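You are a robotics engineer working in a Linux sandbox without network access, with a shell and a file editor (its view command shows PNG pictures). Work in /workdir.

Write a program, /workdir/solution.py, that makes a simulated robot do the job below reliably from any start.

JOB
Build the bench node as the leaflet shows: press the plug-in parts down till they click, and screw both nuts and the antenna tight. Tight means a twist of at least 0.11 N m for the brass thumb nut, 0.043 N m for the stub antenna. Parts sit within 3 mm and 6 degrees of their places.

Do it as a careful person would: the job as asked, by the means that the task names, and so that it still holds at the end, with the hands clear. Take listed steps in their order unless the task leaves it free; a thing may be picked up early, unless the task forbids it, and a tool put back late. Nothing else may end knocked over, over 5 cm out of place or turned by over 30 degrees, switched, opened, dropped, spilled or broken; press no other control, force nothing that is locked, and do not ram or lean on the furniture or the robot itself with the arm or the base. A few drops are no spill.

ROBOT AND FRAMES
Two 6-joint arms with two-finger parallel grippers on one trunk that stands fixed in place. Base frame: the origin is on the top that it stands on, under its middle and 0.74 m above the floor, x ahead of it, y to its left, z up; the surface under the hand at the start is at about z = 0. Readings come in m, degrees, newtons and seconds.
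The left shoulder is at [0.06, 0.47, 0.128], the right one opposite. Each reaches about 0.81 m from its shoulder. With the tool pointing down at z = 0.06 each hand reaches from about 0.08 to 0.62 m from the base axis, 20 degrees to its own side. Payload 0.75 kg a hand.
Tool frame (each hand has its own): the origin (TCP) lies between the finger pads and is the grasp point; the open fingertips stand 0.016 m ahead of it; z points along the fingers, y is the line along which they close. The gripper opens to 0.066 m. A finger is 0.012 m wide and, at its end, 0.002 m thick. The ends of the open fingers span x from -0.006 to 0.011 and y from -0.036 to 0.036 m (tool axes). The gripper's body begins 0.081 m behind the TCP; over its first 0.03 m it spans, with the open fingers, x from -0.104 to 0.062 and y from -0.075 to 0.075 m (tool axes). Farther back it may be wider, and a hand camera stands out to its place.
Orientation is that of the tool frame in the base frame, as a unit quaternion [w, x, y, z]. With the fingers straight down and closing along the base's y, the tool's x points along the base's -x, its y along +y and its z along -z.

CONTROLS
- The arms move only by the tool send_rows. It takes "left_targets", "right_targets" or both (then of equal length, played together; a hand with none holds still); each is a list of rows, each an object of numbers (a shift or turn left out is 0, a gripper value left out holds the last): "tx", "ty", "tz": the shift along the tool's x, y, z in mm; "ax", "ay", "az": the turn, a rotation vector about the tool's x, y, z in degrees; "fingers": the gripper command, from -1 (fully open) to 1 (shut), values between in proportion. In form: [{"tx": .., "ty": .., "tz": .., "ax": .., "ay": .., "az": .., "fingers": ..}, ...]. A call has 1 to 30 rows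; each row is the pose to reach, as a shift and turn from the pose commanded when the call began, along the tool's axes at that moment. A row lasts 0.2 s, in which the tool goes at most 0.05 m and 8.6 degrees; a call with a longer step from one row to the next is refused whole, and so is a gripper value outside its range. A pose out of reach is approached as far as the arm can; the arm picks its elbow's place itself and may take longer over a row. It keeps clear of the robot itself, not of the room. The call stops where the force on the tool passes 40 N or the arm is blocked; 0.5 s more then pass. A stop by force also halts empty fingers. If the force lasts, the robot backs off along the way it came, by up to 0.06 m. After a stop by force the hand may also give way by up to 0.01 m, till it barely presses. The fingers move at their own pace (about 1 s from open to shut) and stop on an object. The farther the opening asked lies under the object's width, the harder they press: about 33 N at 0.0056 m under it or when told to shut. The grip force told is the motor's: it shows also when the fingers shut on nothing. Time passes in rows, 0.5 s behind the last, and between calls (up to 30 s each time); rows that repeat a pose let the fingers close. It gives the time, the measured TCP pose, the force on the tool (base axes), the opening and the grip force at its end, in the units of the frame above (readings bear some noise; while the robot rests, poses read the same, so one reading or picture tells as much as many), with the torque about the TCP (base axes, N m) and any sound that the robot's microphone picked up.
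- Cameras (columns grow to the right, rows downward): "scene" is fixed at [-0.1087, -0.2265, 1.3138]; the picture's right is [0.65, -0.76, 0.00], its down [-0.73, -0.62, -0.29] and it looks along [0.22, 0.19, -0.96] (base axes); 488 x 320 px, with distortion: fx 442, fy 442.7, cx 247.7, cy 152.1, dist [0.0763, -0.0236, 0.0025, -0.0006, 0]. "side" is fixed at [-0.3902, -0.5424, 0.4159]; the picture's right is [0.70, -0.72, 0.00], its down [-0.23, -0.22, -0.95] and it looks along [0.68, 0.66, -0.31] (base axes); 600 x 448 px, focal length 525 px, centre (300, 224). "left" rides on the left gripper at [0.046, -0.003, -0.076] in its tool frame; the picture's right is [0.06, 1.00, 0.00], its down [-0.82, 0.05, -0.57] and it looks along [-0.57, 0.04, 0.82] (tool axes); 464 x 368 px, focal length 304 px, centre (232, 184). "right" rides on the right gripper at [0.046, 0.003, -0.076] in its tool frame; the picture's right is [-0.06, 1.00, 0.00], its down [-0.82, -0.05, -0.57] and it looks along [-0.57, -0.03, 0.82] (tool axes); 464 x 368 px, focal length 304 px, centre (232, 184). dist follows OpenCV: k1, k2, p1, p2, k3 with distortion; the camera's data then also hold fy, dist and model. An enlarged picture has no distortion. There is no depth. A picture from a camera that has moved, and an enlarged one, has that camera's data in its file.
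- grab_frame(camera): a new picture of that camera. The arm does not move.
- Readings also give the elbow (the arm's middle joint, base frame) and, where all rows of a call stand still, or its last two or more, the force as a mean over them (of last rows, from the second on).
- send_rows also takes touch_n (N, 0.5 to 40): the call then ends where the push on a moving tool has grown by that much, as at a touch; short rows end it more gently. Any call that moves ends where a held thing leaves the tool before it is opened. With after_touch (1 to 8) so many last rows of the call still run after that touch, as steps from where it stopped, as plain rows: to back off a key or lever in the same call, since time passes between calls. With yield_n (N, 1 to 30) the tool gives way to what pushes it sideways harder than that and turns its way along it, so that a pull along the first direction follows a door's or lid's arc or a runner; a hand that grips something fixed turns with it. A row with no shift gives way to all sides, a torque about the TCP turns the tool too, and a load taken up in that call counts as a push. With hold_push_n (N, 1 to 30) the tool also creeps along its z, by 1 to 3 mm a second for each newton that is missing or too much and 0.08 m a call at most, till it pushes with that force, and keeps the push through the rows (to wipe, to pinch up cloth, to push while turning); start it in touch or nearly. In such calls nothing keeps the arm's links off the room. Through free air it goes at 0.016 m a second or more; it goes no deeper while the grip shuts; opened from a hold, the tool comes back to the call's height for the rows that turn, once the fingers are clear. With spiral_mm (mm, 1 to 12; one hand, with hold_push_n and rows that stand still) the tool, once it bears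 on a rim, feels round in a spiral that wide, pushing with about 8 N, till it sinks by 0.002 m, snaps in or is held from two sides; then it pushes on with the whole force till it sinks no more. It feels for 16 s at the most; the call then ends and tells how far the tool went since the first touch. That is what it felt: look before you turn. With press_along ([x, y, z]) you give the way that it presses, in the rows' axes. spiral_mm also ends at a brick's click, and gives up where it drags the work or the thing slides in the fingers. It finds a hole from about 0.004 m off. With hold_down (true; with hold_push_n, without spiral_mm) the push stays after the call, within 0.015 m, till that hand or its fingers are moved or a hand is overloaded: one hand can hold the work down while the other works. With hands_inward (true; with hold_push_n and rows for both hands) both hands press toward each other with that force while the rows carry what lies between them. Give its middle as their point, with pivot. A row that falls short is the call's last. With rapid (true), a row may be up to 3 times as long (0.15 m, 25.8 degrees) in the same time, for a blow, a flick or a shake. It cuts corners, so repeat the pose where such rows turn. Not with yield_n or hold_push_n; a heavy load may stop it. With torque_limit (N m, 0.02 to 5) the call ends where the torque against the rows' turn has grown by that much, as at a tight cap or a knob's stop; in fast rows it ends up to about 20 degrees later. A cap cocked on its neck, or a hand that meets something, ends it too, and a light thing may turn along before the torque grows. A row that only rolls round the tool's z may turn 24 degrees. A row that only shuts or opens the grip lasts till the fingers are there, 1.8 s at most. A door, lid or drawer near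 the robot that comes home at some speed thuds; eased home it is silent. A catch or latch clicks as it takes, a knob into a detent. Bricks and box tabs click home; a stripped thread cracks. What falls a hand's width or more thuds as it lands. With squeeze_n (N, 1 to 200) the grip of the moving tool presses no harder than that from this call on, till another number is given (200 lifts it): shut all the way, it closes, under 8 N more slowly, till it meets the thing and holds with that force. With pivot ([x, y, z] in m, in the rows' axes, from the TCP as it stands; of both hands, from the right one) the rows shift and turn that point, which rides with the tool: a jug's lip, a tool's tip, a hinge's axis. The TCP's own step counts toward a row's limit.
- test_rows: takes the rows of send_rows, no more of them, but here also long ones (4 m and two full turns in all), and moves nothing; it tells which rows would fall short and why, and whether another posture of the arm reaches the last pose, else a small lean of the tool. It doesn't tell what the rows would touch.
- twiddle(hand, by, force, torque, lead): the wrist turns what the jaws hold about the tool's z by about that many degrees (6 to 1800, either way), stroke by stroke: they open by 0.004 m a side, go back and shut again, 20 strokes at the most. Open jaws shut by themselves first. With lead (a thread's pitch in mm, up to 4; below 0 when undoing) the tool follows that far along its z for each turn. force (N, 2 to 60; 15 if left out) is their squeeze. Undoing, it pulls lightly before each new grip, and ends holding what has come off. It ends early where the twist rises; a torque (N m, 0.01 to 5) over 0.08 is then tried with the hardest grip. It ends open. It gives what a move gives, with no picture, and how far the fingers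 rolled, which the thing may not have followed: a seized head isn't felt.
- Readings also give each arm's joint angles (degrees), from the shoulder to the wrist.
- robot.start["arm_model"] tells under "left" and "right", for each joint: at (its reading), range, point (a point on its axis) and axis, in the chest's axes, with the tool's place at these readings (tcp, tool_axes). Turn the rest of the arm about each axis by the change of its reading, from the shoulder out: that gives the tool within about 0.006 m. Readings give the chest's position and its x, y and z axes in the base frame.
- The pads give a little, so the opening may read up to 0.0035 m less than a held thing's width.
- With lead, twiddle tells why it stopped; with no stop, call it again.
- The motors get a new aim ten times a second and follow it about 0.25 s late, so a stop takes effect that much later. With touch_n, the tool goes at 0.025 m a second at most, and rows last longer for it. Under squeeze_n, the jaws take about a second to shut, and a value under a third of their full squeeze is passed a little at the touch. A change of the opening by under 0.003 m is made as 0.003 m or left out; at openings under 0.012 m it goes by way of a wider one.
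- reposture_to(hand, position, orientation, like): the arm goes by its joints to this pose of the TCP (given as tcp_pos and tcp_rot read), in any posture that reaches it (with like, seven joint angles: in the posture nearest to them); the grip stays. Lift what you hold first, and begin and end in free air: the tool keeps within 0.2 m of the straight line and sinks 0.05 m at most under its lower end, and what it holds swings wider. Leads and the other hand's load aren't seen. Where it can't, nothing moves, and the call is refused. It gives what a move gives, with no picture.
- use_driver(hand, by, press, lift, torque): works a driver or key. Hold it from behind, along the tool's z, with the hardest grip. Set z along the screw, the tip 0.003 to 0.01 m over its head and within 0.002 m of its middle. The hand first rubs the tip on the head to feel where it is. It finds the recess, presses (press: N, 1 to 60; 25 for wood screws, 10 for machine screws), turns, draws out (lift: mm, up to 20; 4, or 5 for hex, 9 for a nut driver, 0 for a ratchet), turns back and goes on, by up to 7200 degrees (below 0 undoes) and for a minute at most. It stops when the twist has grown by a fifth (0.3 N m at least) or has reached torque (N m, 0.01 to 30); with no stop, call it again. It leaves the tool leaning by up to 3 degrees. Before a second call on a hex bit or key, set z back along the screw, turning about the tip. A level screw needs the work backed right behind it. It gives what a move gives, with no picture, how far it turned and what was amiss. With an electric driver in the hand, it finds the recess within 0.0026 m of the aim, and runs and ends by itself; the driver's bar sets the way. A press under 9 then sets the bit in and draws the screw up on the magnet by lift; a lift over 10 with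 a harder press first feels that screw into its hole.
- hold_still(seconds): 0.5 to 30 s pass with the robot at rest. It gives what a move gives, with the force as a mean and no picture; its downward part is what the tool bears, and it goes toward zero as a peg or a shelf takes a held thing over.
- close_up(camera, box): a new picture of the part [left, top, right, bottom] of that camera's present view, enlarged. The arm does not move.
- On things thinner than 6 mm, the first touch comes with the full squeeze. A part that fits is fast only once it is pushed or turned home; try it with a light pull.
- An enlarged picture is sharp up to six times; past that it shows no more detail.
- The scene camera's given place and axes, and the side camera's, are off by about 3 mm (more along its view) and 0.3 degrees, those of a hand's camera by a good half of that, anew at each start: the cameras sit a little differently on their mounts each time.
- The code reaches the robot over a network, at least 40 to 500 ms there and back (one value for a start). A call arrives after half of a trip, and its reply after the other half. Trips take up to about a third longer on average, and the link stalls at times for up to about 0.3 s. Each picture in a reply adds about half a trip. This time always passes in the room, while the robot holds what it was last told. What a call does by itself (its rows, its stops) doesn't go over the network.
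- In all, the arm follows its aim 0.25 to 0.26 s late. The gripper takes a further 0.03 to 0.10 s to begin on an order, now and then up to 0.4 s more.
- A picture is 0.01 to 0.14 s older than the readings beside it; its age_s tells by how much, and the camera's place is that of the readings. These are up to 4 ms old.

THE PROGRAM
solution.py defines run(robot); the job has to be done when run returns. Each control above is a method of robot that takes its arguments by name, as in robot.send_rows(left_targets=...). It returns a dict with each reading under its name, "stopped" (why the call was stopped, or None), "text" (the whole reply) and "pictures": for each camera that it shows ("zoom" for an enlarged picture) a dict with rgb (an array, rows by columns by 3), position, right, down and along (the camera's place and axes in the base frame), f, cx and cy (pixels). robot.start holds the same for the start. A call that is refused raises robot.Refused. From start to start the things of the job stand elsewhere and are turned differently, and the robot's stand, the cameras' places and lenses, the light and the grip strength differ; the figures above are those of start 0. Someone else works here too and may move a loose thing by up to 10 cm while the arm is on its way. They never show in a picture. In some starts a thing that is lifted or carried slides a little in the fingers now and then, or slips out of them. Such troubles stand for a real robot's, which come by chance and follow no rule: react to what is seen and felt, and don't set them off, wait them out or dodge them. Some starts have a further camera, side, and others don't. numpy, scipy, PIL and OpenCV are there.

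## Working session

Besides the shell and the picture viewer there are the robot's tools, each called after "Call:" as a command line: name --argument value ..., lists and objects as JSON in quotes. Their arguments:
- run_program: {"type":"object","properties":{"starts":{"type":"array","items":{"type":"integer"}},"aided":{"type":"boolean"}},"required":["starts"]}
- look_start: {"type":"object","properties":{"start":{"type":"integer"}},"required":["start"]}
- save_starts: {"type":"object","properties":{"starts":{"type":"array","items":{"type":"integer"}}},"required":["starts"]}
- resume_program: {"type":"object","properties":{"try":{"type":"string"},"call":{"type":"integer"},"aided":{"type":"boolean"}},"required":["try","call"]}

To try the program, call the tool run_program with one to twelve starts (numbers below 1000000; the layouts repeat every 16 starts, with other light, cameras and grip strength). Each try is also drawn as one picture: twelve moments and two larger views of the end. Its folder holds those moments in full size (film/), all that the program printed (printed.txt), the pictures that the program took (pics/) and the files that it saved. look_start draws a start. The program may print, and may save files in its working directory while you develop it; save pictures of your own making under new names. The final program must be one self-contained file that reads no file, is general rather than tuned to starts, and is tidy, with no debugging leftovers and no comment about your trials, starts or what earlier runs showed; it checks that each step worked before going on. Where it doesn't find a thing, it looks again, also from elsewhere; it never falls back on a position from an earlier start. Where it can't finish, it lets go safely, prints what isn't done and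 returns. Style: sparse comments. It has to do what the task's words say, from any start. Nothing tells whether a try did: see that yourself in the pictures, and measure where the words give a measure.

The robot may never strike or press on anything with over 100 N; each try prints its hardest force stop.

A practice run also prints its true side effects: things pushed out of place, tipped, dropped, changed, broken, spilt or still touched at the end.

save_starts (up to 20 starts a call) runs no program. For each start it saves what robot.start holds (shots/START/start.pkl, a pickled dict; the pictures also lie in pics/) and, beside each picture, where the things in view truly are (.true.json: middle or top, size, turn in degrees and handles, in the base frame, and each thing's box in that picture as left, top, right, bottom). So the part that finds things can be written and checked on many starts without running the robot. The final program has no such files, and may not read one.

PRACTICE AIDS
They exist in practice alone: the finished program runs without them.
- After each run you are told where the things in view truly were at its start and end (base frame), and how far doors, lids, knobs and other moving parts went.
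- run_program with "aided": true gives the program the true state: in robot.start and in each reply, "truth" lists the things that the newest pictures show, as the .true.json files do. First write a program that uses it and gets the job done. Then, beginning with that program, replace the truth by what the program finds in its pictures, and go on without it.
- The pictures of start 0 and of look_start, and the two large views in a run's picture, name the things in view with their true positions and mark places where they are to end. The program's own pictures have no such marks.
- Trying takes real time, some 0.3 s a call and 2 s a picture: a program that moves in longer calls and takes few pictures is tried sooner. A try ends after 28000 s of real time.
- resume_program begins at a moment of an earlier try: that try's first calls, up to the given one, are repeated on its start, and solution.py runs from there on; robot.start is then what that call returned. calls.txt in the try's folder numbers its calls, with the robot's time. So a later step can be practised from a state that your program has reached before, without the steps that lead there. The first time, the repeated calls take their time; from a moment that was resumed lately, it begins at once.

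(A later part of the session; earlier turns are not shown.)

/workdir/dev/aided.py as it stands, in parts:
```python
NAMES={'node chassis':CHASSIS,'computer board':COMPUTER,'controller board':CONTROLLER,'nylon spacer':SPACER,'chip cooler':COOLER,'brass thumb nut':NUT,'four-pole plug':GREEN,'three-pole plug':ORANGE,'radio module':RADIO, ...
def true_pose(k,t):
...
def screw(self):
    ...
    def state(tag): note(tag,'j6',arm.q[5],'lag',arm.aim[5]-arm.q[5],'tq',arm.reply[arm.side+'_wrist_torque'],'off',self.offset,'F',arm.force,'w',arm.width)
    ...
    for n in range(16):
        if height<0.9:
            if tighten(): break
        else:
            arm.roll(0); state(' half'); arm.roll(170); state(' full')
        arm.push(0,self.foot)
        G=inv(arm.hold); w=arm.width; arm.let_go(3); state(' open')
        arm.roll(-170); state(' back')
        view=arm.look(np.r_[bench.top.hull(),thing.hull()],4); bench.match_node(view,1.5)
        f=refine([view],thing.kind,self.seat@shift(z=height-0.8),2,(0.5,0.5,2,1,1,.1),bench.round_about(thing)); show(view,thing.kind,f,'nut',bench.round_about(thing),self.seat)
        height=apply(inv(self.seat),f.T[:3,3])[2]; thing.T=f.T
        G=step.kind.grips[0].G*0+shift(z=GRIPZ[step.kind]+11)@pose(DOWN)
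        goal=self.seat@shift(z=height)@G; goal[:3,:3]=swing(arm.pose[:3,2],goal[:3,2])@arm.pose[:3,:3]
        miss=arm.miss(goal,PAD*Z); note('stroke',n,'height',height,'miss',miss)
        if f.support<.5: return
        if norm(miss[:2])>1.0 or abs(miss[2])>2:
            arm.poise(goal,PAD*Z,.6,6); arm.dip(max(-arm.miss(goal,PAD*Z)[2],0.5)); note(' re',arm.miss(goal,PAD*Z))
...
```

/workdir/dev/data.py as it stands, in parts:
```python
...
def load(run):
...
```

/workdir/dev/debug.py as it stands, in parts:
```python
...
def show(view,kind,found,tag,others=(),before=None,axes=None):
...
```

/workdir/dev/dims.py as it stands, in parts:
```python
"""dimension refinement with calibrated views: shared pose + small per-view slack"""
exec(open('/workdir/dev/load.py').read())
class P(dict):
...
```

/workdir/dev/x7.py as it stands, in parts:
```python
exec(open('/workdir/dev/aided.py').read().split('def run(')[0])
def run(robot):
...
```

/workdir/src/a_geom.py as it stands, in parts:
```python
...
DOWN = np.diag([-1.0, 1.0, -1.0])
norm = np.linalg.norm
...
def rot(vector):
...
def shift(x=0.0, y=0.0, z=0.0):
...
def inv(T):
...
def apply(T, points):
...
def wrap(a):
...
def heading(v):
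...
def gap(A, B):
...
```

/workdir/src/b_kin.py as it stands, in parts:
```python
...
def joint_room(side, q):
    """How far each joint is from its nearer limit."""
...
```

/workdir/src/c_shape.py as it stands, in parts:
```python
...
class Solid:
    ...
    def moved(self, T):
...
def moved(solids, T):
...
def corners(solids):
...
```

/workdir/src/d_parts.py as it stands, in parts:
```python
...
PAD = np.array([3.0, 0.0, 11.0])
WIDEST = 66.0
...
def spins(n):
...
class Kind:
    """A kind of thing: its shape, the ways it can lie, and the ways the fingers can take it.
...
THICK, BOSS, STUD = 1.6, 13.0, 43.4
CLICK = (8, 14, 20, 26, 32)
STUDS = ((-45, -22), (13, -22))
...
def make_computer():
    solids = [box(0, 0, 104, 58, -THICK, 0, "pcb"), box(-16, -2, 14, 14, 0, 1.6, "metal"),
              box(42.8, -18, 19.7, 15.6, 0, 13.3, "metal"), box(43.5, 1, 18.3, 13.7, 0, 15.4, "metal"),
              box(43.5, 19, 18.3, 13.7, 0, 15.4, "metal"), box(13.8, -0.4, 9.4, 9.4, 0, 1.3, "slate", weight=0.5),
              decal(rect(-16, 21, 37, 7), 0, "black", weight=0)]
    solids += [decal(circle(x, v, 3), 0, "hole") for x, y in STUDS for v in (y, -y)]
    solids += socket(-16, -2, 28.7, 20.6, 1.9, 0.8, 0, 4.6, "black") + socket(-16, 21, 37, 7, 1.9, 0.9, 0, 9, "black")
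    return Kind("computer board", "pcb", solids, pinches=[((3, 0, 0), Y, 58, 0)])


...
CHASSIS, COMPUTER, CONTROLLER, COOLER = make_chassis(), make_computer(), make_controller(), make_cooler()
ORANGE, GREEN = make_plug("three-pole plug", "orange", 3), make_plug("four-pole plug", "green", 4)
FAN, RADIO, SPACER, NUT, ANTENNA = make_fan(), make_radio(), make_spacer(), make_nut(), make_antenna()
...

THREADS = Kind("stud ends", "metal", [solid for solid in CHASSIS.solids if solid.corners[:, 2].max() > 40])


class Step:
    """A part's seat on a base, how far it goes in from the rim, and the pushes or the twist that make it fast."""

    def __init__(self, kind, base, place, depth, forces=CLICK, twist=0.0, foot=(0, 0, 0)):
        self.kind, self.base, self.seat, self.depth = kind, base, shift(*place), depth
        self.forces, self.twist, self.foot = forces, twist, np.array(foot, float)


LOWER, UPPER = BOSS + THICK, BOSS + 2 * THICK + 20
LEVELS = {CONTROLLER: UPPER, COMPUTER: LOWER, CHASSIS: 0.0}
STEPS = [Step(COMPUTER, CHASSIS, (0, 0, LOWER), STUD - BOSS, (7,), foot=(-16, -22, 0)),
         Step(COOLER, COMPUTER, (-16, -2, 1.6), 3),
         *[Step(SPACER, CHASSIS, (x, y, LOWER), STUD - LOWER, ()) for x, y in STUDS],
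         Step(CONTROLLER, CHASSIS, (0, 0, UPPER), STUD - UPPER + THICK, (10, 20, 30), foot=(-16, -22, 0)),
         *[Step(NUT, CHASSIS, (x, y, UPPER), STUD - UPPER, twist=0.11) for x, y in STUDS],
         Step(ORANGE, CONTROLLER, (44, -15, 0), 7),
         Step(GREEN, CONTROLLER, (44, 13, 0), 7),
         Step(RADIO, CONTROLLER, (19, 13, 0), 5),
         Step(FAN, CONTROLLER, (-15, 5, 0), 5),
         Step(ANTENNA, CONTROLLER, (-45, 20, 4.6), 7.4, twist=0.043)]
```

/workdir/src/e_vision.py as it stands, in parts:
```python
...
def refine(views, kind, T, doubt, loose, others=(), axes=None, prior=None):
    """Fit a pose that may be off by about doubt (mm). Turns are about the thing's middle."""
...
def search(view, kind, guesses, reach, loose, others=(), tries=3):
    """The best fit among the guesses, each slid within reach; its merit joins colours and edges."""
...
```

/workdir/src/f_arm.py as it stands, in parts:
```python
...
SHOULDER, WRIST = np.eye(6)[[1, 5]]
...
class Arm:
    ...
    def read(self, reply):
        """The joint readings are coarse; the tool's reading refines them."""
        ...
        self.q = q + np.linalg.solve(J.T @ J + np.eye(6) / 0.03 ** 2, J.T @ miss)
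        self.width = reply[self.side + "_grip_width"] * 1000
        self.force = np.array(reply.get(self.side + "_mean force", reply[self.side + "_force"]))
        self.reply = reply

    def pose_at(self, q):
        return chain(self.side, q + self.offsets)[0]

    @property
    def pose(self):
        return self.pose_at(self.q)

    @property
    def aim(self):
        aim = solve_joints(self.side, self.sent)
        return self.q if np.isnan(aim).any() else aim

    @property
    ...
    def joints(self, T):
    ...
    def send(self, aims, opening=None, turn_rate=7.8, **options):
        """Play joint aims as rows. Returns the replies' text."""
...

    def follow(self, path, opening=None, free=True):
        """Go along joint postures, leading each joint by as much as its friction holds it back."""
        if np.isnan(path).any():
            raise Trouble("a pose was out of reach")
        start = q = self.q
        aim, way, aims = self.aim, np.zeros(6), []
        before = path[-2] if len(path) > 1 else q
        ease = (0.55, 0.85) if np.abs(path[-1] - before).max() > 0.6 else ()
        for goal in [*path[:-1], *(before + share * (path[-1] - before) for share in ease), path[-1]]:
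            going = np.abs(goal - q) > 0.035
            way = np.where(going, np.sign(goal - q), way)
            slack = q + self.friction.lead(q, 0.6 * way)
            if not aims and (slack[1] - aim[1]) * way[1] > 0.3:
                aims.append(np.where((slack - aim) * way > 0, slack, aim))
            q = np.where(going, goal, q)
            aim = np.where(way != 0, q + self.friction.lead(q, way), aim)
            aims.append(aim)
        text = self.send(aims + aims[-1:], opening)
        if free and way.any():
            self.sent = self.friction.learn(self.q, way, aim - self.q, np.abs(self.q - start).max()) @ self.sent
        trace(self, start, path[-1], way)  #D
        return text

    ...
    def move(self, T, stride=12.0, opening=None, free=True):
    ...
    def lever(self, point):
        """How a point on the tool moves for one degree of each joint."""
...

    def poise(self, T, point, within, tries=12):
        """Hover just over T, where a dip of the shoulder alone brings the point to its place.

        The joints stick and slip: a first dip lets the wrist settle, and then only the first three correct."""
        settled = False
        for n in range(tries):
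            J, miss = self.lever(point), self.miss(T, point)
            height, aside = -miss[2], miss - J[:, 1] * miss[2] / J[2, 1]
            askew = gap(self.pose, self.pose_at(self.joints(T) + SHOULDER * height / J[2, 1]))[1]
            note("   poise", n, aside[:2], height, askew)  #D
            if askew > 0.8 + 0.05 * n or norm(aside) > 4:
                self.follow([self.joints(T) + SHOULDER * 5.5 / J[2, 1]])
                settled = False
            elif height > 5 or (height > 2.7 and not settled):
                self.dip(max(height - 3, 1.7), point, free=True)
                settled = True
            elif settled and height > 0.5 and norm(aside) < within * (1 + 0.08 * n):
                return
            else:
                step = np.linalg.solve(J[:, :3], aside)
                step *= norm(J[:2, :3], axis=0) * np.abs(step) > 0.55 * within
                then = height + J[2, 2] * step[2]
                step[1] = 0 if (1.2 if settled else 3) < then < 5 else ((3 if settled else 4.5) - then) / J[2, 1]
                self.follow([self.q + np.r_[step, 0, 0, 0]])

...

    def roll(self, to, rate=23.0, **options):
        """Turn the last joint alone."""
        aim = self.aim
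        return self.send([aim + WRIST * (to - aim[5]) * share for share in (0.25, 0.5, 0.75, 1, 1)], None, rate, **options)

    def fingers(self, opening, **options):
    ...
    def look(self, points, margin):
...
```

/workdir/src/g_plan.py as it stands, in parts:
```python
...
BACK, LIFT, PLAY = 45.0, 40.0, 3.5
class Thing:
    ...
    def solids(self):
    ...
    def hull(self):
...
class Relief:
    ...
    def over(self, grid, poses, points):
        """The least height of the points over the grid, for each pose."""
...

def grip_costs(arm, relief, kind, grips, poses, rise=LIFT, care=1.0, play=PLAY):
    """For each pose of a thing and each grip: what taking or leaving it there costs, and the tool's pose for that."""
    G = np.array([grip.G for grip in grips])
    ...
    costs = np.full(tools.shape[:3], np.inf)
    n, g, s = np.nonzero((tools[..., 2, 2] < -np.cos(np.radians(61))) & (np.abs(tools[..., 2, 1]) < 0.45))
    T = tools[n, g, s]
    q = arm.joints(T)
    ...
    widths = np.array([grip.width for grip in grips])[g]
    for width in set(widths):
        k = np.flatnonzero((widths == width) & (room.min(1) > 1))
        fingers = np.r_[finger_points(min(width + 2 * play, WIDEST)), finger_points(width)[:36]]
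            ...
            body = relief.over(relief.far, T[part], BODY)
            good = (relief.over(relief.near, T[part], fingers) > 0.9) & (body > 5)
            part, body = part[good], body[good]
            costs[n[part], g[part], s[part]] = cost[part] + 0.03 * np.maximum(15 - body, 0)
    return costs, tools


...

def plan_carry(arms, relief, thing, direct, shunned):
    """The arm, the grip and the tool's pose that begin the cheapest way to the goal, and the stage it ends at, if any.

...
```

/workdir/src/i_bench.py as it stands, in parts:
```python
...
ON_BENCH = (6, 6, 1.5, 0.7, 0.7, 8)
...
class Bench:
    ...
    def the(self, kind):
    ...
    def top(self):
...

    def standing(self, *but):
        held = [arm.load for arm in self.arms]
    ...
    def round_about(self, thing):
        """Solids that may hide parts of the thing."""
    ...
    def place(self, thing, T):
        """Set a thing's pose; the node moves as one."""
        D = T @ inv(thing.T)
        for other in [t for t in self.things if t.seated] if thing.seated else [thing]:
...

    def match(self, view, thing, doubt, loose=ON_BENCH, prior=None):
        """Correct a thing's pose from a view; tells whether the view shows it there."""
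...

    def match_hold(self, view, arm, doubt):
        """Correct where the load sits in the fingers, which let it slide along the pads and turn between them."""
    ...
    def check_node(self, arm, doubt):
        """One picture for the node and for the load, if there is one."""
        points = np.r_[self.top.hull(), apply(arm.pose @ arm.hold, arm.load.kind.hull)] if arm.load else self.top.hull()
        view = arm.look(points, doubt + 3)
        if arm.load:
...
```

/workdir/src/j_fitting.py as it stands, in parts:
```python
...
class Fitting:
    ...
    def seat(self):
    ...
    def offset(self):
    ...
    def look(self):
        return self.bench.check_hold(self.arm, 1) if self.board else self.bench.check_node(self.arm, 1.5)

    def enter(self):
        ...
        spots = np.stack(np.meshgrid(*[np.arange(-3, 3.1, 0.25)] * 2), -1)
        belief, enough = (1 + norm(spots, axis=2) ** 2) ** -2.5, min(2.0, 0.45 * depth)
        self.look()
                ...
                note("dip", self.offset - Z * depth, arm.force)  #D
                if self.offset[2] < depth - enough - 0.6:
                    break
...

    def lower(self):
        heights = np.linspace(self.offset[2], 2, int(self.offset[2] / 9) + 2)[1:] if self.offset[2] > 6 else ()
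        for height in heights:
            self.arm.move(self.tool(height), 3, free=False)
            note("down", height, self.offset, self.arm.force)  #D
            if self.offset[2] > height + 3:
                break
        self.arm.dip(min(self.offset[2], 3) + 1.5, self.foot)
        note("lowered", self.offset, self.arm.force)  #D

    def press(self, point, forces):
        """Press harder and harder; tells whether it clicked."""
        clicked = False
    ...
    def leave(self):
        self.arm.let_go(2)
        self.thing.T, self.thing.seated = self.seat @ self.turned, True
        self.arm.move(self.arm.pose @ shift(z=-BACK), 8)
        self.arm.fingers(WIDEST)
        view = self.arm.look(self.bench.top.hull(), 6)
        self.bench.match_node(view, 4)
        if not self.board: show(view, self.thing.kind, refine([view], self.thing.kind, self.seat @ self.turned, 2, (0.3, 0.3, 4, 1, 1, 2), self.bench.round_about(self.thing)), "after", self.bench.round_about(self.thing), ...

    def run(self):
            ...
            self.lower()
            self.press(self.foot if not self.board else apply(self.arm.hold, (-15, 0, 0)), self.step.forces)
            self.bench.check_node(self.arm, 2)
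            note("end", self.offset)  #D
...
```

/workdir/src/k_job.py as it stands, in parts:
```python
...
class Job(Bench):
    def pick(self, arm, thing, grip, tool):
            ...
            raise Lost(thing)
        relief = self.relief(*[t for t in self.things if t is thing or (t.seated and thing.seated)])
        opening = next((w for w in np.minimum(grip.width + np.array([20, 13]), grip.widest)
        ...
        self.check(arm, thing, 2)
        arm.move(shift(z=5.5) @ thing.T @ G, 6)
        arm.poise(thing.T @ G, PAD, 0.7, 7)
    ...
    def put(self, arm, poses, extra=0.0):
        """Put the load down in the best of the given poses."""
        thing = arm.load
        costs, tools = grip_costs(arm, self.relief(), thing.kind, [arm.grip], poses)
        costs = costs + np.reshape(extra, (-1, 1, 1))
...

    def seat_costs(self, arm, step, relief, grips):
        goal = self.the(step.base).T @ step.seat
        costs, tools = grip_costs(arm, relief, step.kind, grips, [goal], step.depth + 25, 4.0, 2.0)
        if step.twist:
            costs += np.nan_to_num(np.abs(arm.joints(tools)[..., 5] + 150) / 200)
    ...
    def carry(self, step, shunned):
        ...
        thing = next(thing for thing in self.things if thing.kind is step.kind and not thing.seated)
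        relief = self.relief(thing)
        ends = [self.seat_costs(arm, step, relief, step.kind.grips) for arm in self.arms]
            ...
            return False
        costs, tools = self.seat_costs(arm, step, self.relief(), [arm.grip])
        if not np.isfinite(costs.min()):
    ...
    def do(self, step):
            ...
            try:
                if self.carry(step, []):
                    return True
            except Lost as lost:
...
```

View /tmp/m.png

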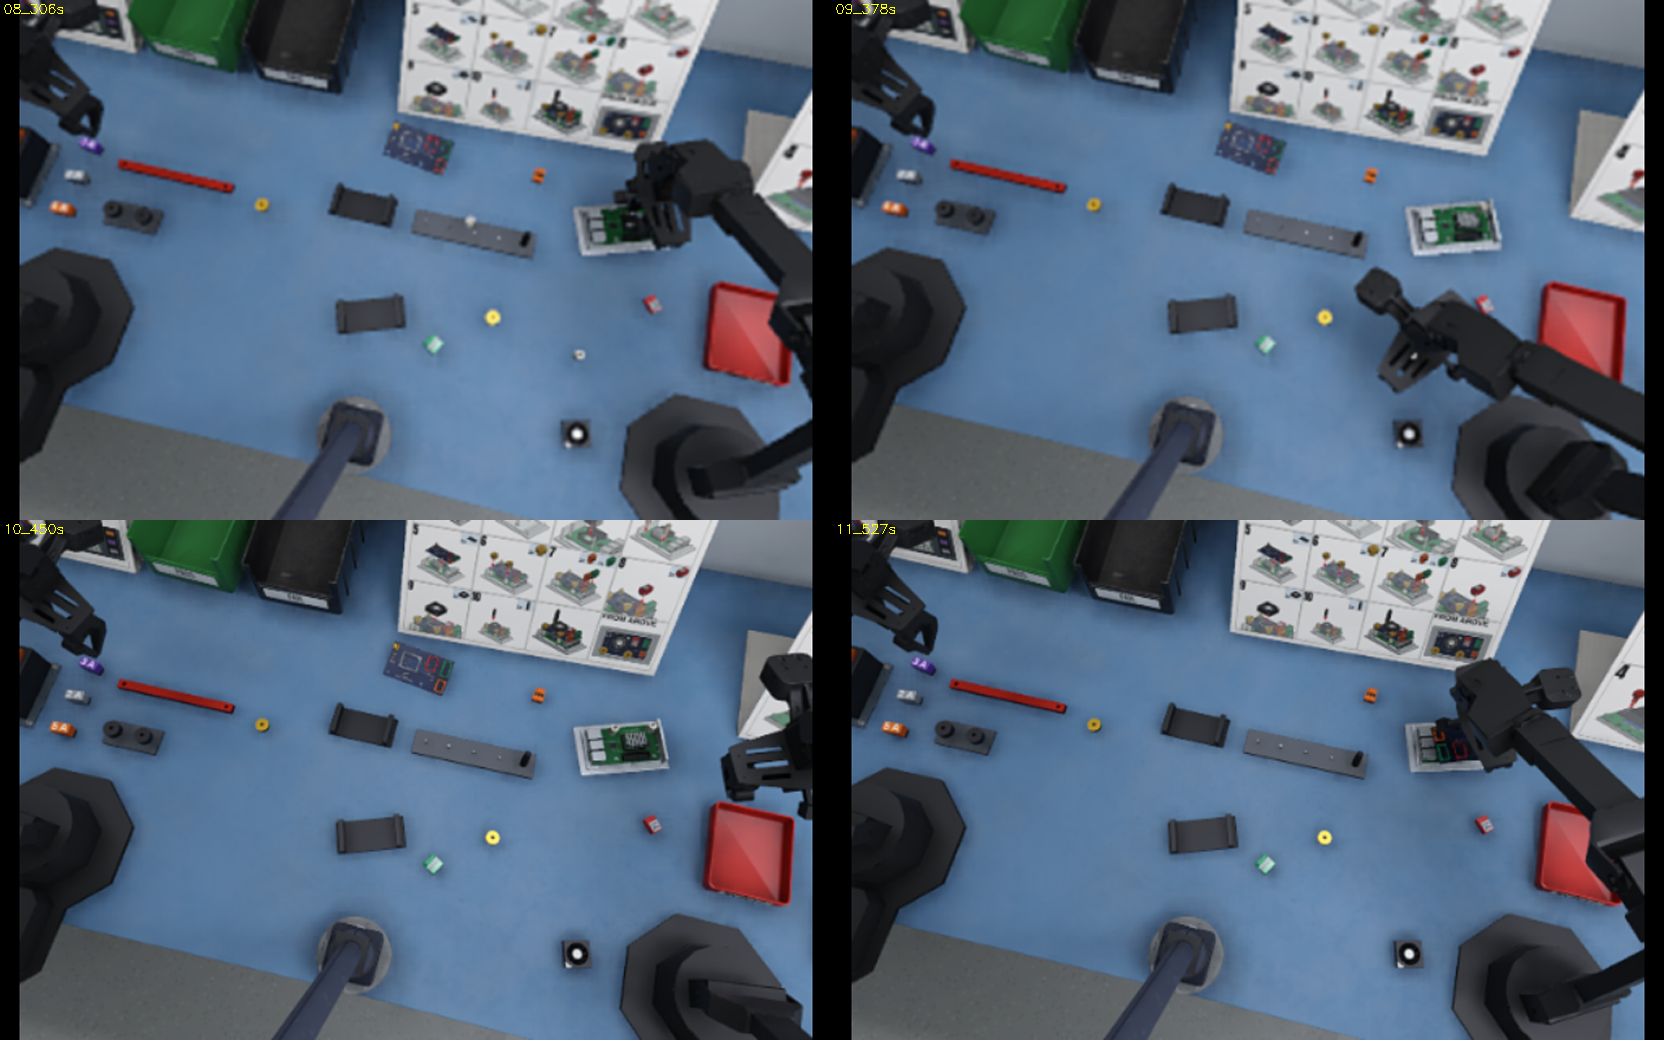

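```bash
cd /workdir && python3 - <<'EOF'
exec(open('dev/load.py').read())
for s,k in ((10,4),(2,5),(3,5)):
    job=state(f'runs/019_start{s}/state_{k}.pkl'); R=job.the(CHASSIS).T[:3,:3]; print(s,np.abs(R@R.T-np.eye(3)).max())
EOF
python3 - <<'EOF'
def sub(path, old, new, cnt=1):
    s=open(path).read(); assert old in s, (path, old[:60]); open(path,'w').write(s.replace(old,new,cnt))
def cut(path, start, end, new):
    s=open(path).read(); a=s.index(start); b=s.index(end,a) if end else len(s); open(path,'w').write(s[:a]+new+s[b:])
f='/workdir/src/f_arm.py'
sub(f,'''    def follow(self, path, opening=None, free=True):
        """Go along joint postures, leading each joint by as much as its friction holds it back."""''','''    def follow(self, path, opening=None, free=True, wiggle=0.0):
        """Go along joint postures, leading each joint by as much as its friction holds it back.

        A wiggle of the last joint at the end brings the others closer to their aims."""''')
sub(f,'''        text = self.send(aims + aims[-1:], opening)
''','''        if wiggle:
            aims[-1:] = [aim + WRIST * wiggle * share for share in (1, -1, 0.5, 0)]
            way[5] = 0
        text = self.send(aims + aims[-1:], opening)
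''')
cut(f,'    def poise(','    def roll(','''    def poise(self, T, point, within, tries=10):
        """Hover just over T, where a dip of the shoulder alone brings the point to its place.

        The joints stick and slip, so only the first three correct, and only as far as is needed."""
        for n in range(tries):
            J, miss = self.lever(point), self.miss(T, point)
            height, aside = -miss[2], miss - J[:, 1] * miss[2] / J[2, 1]
            askew = gap(self.pose, self.pose_at(self.joints(T) + SHOULDER * height / J[2, 1]))[1]
            note("   poise", n, aside[:2], height, askew)  #D
            if askew > 0.7 + 0.05 * n or norm(aside) > 3.5:
                self.follow([self.joints(T) + SHOULDER * 3.5 / J[2, 1]], wiggle=1.5)
            elif 0.6 < height < 5 and norm(aside) < within * (1 + 0.1 * n):
                return
            else:
                step = np.linalg.solve(J[:, :3], aside)
                step *= norm(J[:2, :3], axis=0) * np.abs(step) > 0.55 * within
                then = height + J[2, 2] * step[2]
                step[1] = 0 if 1.3 < then < 4.7 else (3.2 - then) / J[2, 1]
                self.follow([self.q + np.r_[step, 0, 0, 0]], wiggle=1.5)

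    def dip(self, depth, point=PAD, free=False):
        """Lower a point on the tool by the shoulder alone."""
        step, n = SHOULDER * -depth / self.lever(point)[2, 1], int(abs(depth) / 2) + 1
        return self.follow([self.q + step * (i + 1) / n for i in range(n)], free=free, wiggle=0.9)

''')
f='/workdir/src/d_parts.py'
sub(f,'''
THREADS = Kind("stud ends", "metal", [solid for solid in CHASSIS.solids if solid.corners[:, 2].max() > 40])
''','')
sub(f,'''    return Kind("computer board", "pcb", solids, pinches=[((3, 0, 0), Y, 58, 0)])''','''    return Kind("computer board", "pcb", solids, lies=[(0 * Z, 1.0)],
                pinches=[((3, 0, 1), Y, 58, 0), ((-16, -2, 5.7), X, 32.5, 0.6), ((-16, 21, 7), X, 40.8, 0.6)])''')
cut(f,'class Step:',None,'''class Step:
    """A part's seat on a base and the pushes or the twist that make it fast.

    depth: from the rim to the seat. give: how far it sinks in without force, as far as that is tried.
    foot: where it first meets the rim. drop: how far over the seat it may be let go."""

    def __init__(self, kind, base, place, depth, give, forces=CLICK, twist=0.0, foot=(0, 0, 0), drop=0.0):
        self.kind, self.base, self.seat, self.depth, self.give = kind, base, shift(*place), depth, give
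        self.forces, self.twist, self.foot, self.drop = forces, twist, np.array(foot, float), drop


LOWER, UPPER = BOSS + THICK, BOSS + 2 * THICK + 20
LEVELS = {CONTROLLER: UPPER, COMPUTER: LOWER, CHASSIS: 0.0}
STEPS = [Step(COMPUTER, CHASSIS, (0, 0, LOWER), STUD - BOSS, 4, (7,), foot=(-16, -22, 0)),
         Step(COOLER, COMPUTER, (-16, -2, 1.6), 3, 1.6),
         *[Step(SPACER, CHASSIS, (x, y, LOWER), STUD - LOWER, 4, (), drop=7) for x, y in STUDS],
         Step(CONTROLLER, CHASSIS, (0, 0, UPPER), STUD - UPPER + THICK, 4, (10, 20, 28), foot=(-16, -22, 0)),
         *[Step(NUT, CHASSIS, (x, y, UPPER), STUD - UPPER, 1.9, twist=0.11) for x, y in STUDS],
         Step(ORANGE, CONTROLLER, (44, -15, 0), 7, 3.6),
         Step(GREEN, CONTROLLER, (44, 13, 0), 7, 3.6),
         Step(RADIO, CONTROLLER, (19, 13, 0), 5, 3),
         Step(FAN, CONTROLLER, (-15, 5, 0), 5, 3),
         Step(ANTENNA, CONTROLLER, (-45, 20, 4.6), 7.4, 1.9, twist=0.043)]


''')
f='/workdir/src/g_plan.py'
sub(f,'''rise=LIFT, care=1.0, play=PLAY):
    """For each pose of a thing and each grip: what taking or leaving it there costs, and the tool's pose for that."""''','''rise=LIFT, care=1.0, play=PLAY, slack=0.0):
    """For each pose of a thing and each grip: what taking or leaving it there costs, and the tool's pose for that.

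    slack eases the margins, for a grip that has already been taken."""''')
sub(f,"-np.cos(np.radians(61)))","-np.cos(np.radians(61 + 4 * slack)))")
sub(f,"(room.min(1) > 1))","(room.min(1) > 1 - slack / 2))")
sub(f,'''            good = (relief.over(relief.near, T[part], fingers) > 0.9) & (body > 5)
            part, body = part[good], body[good]
            costs[n[part], g[part], s[part]] = cost[part] + 0.03 * np.maximum(15 - body, 0)''','''            tips = relief.over(relief.near, T[part], fingers)
            extra = 0.03 * np.maximum(15 - body, 0) + 0.15 * np.maximum(2.5 - tips, 0)
            costs[n[part], g[part], s[part]] = np.where((tips > 0.9 - slack) & (body > 5 - slack), cost[part] + extra, np.inf)''')
sub(f,'''def plan_carry(''','''def site_costs(arms, poses):
    """How awkward the work on the node is, for each pose of the chassis: the tool has to stand upright over it."""
    places = np.array([(x, y, z) for x, y in STUDS + ((-45, 20), (44, -15), (44, 13)) for z in (45, 115)])
    tools = np.tile(pose(DOWN), (len(poses), len(places), 1, 1))
    tools[..., :3, 3] = places @ poses[:, :3, :3].swapaxes(1, 2) + poses[:, None, :3, 3]
    costs = []
    for arm in arms:
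        q = arm.joints(tools)
        room = joint_room(arm.side, q)[..., :5]
        cost = np.square(np.maximum(1 - room / (9, 10, 15, 20, 20), 0)).sum(-1) + np.maximum(2.2 - q[..., 2] / 30, 0) ** 2
        costs.append(np.where(room.min(-1) > 1.5, cost, np.inf).reshape(len(poses), -1, 2).max(2))
    return np.min(costs, 0).mean(1)


def sites(arms, relief, chassis):
    """The best free places for the chassis, with their costs."""
    room = cv2.distanceTransform((relief.heights < 0.5).astype(np.uint8), cv2.DIST_L2, 5)
    poses = np.array([pose(rot(Z * yaw), (x, y, 0)) for x in range(110, 421, 15) for y in range(-360, 361, 15)
                      for yaw in range(0, 360, 15)])
    spare = -relief.over(-room, poses, np.array([(x, y, 0) for x in np.linspace(-68, 68, 11) for y in np.linspace(-40, 40, 7)]))
    return poses, spare


def plan_carry(''')
cut(f,'def sites(','def plan_carry(','''def sites(arms, relief, chassis):
    """Free places for the chassis, the best first, and their costs."""
    room = cv2.distanceTransform((relief.heights < 0.5).astype(np.uint8), cv2.DIST_L2, 5)
    poses = np.array([shift(x, y) @ spin for spin in spins(24) for x in range(110, 421, 15) for y in range(-360, 361, 15)])
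    footprint = np.array([(x, y, 0) for x in np.linspace(-68, 68, 11) for y in np.linspace(-40, 40, 7)])
    spare = relief.over(-room, poses, footprint)
    poses, spare = poses[spare > 10], spare[spare > 10]
    turned = np.abs(wrap(np.degrees(np.arctan2(poses[:, 1, 0], poses[:, 0, 0])) - heading(chassis.T[:3, 0])))
    costs = (site_costs(arms, poses) + np.maximum(1 - spare / 35, 0) + turned / 200
             + norm(poses[:, :2, 3] - chassis.T[:2, 3], axis=1) / 300)
    best = np.argsort(costs)[:300]
    return poses[best], costs[best]


''')
f='/workdir/src/i_bench.py'
sub(f,"D = T @ inv(thing.T)","D = T @ np.linalg.inv(thing.T)")
cut(f,'    def match(self','    def match_hold(','''    def match(self, view, thing, doubt):
        """Correct a loose thing's pose from a view; tells whether the view shows it there."""
        found = locate(view, thing.kind, thing.T, doubt, ON_BENCH, self.round_about(thing), thing.T)
        if found.support > 0.6 and found.length > 15:
            self.place(thing, found.T)
        return found.support > 0.6

    def match_node(self, view, doubt):
        """The same for the node as a whole, which stands level on the bench."""
        chassis = self.the(CHASSIS)
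        node = Kind("node", "metal", moved([s for t in self.things if t.seated for s in t.solids()], inv(chassis.T)))
        level = pose(rot(Z * heading(chassis.T[:3, 0])), (*chassis.T[:2, 3], 0))
        keep_node(self, view)  #D
        for doubt in {doubt: 0, 9: 0}:
            found = locate(view, node, chassis.T, doubt, (doubt, doubt, 0.8, 0.3, 0.3, doubt / 2), (), level)
            if found.support > 0.62 and found.length > 60:
                self.place(chassis, found.T)
                return True
        return False

''')
sub(f,'''np.r_[self.top.hull(), apply(arm.pose @ arm.hold, arm.load.kind.hull)] if arm.load else self.top.hull()
        view = arm.look(points, doubt + 3)''','''self.the(CHASSIS).hull()
        view = arm.look(np.r_[points, apply(arm.pose @ arm.hold, arm.load.kind.hull)] if arm.load else points, doubt + 3)''')
cut(f,'    @property\n    def top(','    def standing(','')
open('/workdir/src/e_vision.py','a').write('''def locate(view, kind, T, doubt, loose, others, prior):
    """Fit a thing whose turn is known, and whose place is known within doubt."""
    start = search(view, kind, [T], doubt, loose, others).T if doubt > 5 else T
    found = refine([view], kind, start, 1 if doubt > 5 else doubt, loose, others, prior=prior)
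    show(view, kind, found, "check", others, T)  #D
    return found


''')
f='/workdir/src/j_fitting.py'
sub(f,"min(2.0, 0.45 * depth)","self.step.give / 2")
sub(f,"check_node(self.arm, 1.5)","check_node(self.arm, 2.5)")
sub(f,"self.offset[2] < depth - enough - 0.6","self.offset[2] < depth - enough - 0.7")
cut(f,'    def lower(','    def press(','''    def lower(self):
        end = max(self.step.drop, 2.5)
        for height in np.linspace(self.offset[2], end, int(self.offset[2] / 12) + 2)[1:] if self.offset[2] > 7 else ():
            self.arm.move(self.tool(height), 3, free=False)
            note("down", height, self.offset, self.arm.force)  #D
            if self.offset[2] > height + 3:
                break
        if not self.step.drop:
            self.arm.dip(min(self.offset[2], 3) + 1.5, self.foot)
        note("lowered", self.offset, self.arm.force)  #D

''')
sub(f,'''        self.thing.T, self.thing.seated = self.seat @ self.turned, True
        self.arm.move(self.arm.pose @ shift(z=-BACK), 8)
        self.arm.fingers(WIDEST)
        view = self.arm.look(self.bench.top.hull(), 6)
''','''        self.thing.T, self.thing.seated = self.seat @ self.turned, True
        self.arm.move(self.arm.pose @ shift(z=-BACK), 8)
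        self.arm.fingers(WIDEST)
        view = self.arm.look(self.bench.the(CHASSIS).hull(), 6)
''')
sub(f,"if not self.board: show(","show(")
sub(f,'''            self.press(self.foot if not self.board else apply(self.arm.hold, (-15, 0, 0)), self.step.forces)
''','''            if self.step.forces:
                self.press(self.foot if not self.board else apply(self.arm.hold, (-15, 0, 0)), self.step.forces)
''')
f='/workdir/src/k_job.py'
sub(f,"self.relief(*[t for t in self.things if t is thing or (t.seated and thing.seated)])","self.relief(thing)")
sub(f,"shift(z=5.5) @ thing.T @ G","shift(z=4) @ thing.T @ G")
sub(f,"[arm.grip], poses)","[arm.grip], poses, slack=2.0)")
sub(f,'''    def seat_costs(self, arm, step, relief, grips):
        goal = self.the(step.base).T @ step.seat
        costs, tools = grip_costs(arm, relief, step.kind, grips, [goal], step.depth + 25, 4.0, 2.0)
''','''    def shift_chassis(self):
        """Move the chassis if the arms can't work on it where it stands."""
        chassis = self.the(CHASSIS)
        relief = self.relief(chassis)
        poses, extra = sites(self.arms, relief, chassis)
        leave = np.array([(grip_costs(arm, relief, CHASSIS, CHASSIS.grips, poses)[0][..., 0] + 3 * extra[:, None]).min(0)
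                          for arm in self.arms])
        arm, grip, tool, stage = plan_carry(self.arms, relief, chassis, leave - leave.min(), [])
        self.pick(arm, chassis, grip, tool)
        self.put(arm, *(([stage], 0) if stage is not None else (poses, 3 * extra)))

    def seat_costs(self, arm, step, relief, grips, slack=0.0):
        goal = self.the(step.base).T @ step.seat
        costs, tools = grip_costs(arm, relief, step.kind, grips, [shift(z=step.drop) @ goal], step.depth + 25, 4.0, 2.0, slack)
        tools = shift(z=-step.drop) @ tools
''')
sub(f,"self.seat_costs(arm, step, self.relief(), [arm.grip])","self.seat_costs(arm, step, self.relief(), [arm.grip], 2.2)")
sub(f,'''            try:
                if self.carry''','''            try:
                if step is STEPS[0] and site_costs(self.arms, self.the(CHASSIS).T[None])[0] > 1.2:
                    self.shift_chassis()
                elif self.carry''')
sub('/workdir/dev/aided.py','np.r_[bench.top.hull(),thing.hull()],4); bench.match_node(view,1.5)','np.r_[bench.the(CHASSIS).hull(),thing.hull()],4); view.blockers+=moved(thing.kind.solids,self.seat@shift(z=height-.8)); bench.match_node(view,2.5); view.blockers=view.blockers[:4]')
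open('/workdir/dev/debug.py','a').write('''os.makedirs('nodes',exist_ok=True)
def keep_node(job,v):
    with open(f'nodes/{_N[0]+1:03d}.pkl','wb') as f: pickle.dump(dict(png=cv2.imencode('.png',v.rgb.astype(np.uint8))[1],f=v.f,cx=v.centre[0]+.5,cy=v.centre[1]+.5,T=v.T,bench=v.bench,blockers=[b.corners for b in v.blockers],things=[(t.kind.name,t.T) for t in job.things if t.seated]),f)
''')
open('/workdir/dev/load.py','a').write('def keep_node(*a): pass\n')
EOF
python3 - <<'EOF'
import time,json
exec(open('/workdir/dev/load.py').read())
exec(open('/workdir/dev/aided.py').read().split('def from_truth')[0])
job=state('/workdir/runs/019_start14/state_0.pkl')
for a in job.arms: a.offsets=a.offsets*0
def note(*a): print('   ',*[f'{x:.2f}' if isinstance(x,float) else x for x in a])
for s in range(16):
    d={}
    for f in glob.glob(f'/workdir/shots/{s}/pics/*.true.json'):
        j=json.load(open(f))
        for t in (j if isinstance(j,list) else j.get('things',j)): d[(t['name'],tuple(t['centre']))]=t
    for th in job.things: th.T=None
    for t in d.values():
        k=NAMES.get(t['name']); th=next((x for x in job.things if x.kind is k and x.T is None),None)
        if th is not None: th.T=true_pose(k,t)
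    ch=job.the(CHASSIS); c=site_costs(job.arms,ch.T[None])[0]; t0=time.time()
    print(s,ch.T[:2,3],round(heading(ch.T[:3,0])),'cost %.2f'%c)
    if c>1.2:
        rel=job.relief(ch); poses,extra=sites(job.arms,rel,ch)
        leave=np.array([(grip_costs(arm, rel, CHASSIS, CHASSIS.grips, poses)[0][..., 0] + 3 * extra[:, None]).min(0) for arm in job.arms])
        plan_carry(job.arms,rel,ch,leave-leave.min(),[]); print('    ->',poses[0][:2,3],round(heading(poses[0][:3,0])),extra[0],site_costs(job.arms,poses[:1]),leave.min()/3,time.time()-t0); ch.T=poses[0]
    th=job.the(COMPUTER); rel=job.relief(th)
    try: plan_carry(job.arms,rel,th,np.array([job.seat_costs(a,STEPS[0],rel,COMPUTER.grips)[0].min(1) for a in job.arms]),[])
    except Trouble as e: print(e)
EOF
```

```text
10 1.7432097618730324e-06
2 5.460681936653167e-05
3 2.8245740540722153e-05
0 [186. 263.] 28 cost 0.09
    plan computer board left final True cost 0.00 0.05 lean 0.00 w 58
1 [254. -97.] 99 cost 0.00
    plan computer board right final True cost 0.00 0.02 lean 0.00 w 58
2 [254. -30.] -99 cost 0.01
    plan computer board left final True cost 0.00 0.02 lean 0.00 w 58
3 [ 162. -159.] -84 cost inf
    plan chassis right final True cost 0.19 0.00 lean 0.00 w 3
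    -> [ 200. -180.] -90 0.20664659120157441 [0.03] 0.2066465912015744 0.5040791034698486
    plan computer board right final True cost 0.00 0.01 lean 0.00 w 58
4 [222. -76.] -179 cost 0.23
    plan computer board left final True cost 0.00 0.10 lean 0.00 w 58
5 [221. -33.] -95 cost 0.17
    plan computer board left final True cost 0.00 0.04 lean 0.00 w 58
6 [ 212. -133.] 166 cost 0.16
    plan computer board right final True cost 0.00 0.02 lean 0.00 w 58
7 [ 183. -119.] -163 cost inf
    plan chassis right final True cost 0.00 0.00 lean 0.00 w 3
    -> [ 200. -120.] -135 0.37830426351763086 [0.18] 0.37830426351763086 0.4184389114379883
    plan computer board right final True cost 0.00 0.01 lean 0.00 w 58
8 [232. -89.] -94 cost 0.03
    plan computer board right final True cost 0.13 0.62 lean 15.00 w 58
9 [259. -49.] -89 cost 0.02
    plan computer board left final True cost 0.00 0.02 lean 0.00 w 58
10 [ 394. -318.] 109 cost 0.00
    plan computer board right final True cost 0.16 0.61 lean 15.00 w 58
11 [  77. -200.] -100 cost inf
    plan chassis right final True cost 0.46 0.77 lean 30.00 w 3
    -> [245. 105.] -105 1.1911289134759848 [0.01] 1.1911289134759848 0.4809253215789795
    plan computer board left final True cost 0.00 0.01 lean 0.00 w 58
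12 [ 111. -254.] 0 cost inf
    plan chassis right final True cost 1.17 0.96 lean 0.00 w 4.60
    -> [245.  60.] 0 1.2273798771854418 [0.09] 1.240976337819937 0.566070556640625
    plan computer board right final True cost 0.00 0.01 lean 0.00 w 58
13 [124. -79.] -176 cost inf
    plan chassis right final True cost 0.05 0.00 lean 0.00 w 3
    -> [ 290. -315.] 180 1.0073841835727582 [0.03] 1.0073841835727582 0.47345924377441406
    plan computer board right final True cost 0.11 0.70 lean 15.00 w 58
14 [212. -87.] 66 cost 0.07
    plan computer board left final False cost 0.78 4.35 lean 0.00 w 40.80
15 [151. -99.] 176 cost inf
    plan chassis right final True cost 0.00 0.00 lean 0.00 w 3
    -> [245. -30.] 180 0.9395057639612776 [0.16] 0.9395057639612775 0.47780323028564453
    plan computer board left final True cost 0.00 0.01 lean 0.00 w 58
```

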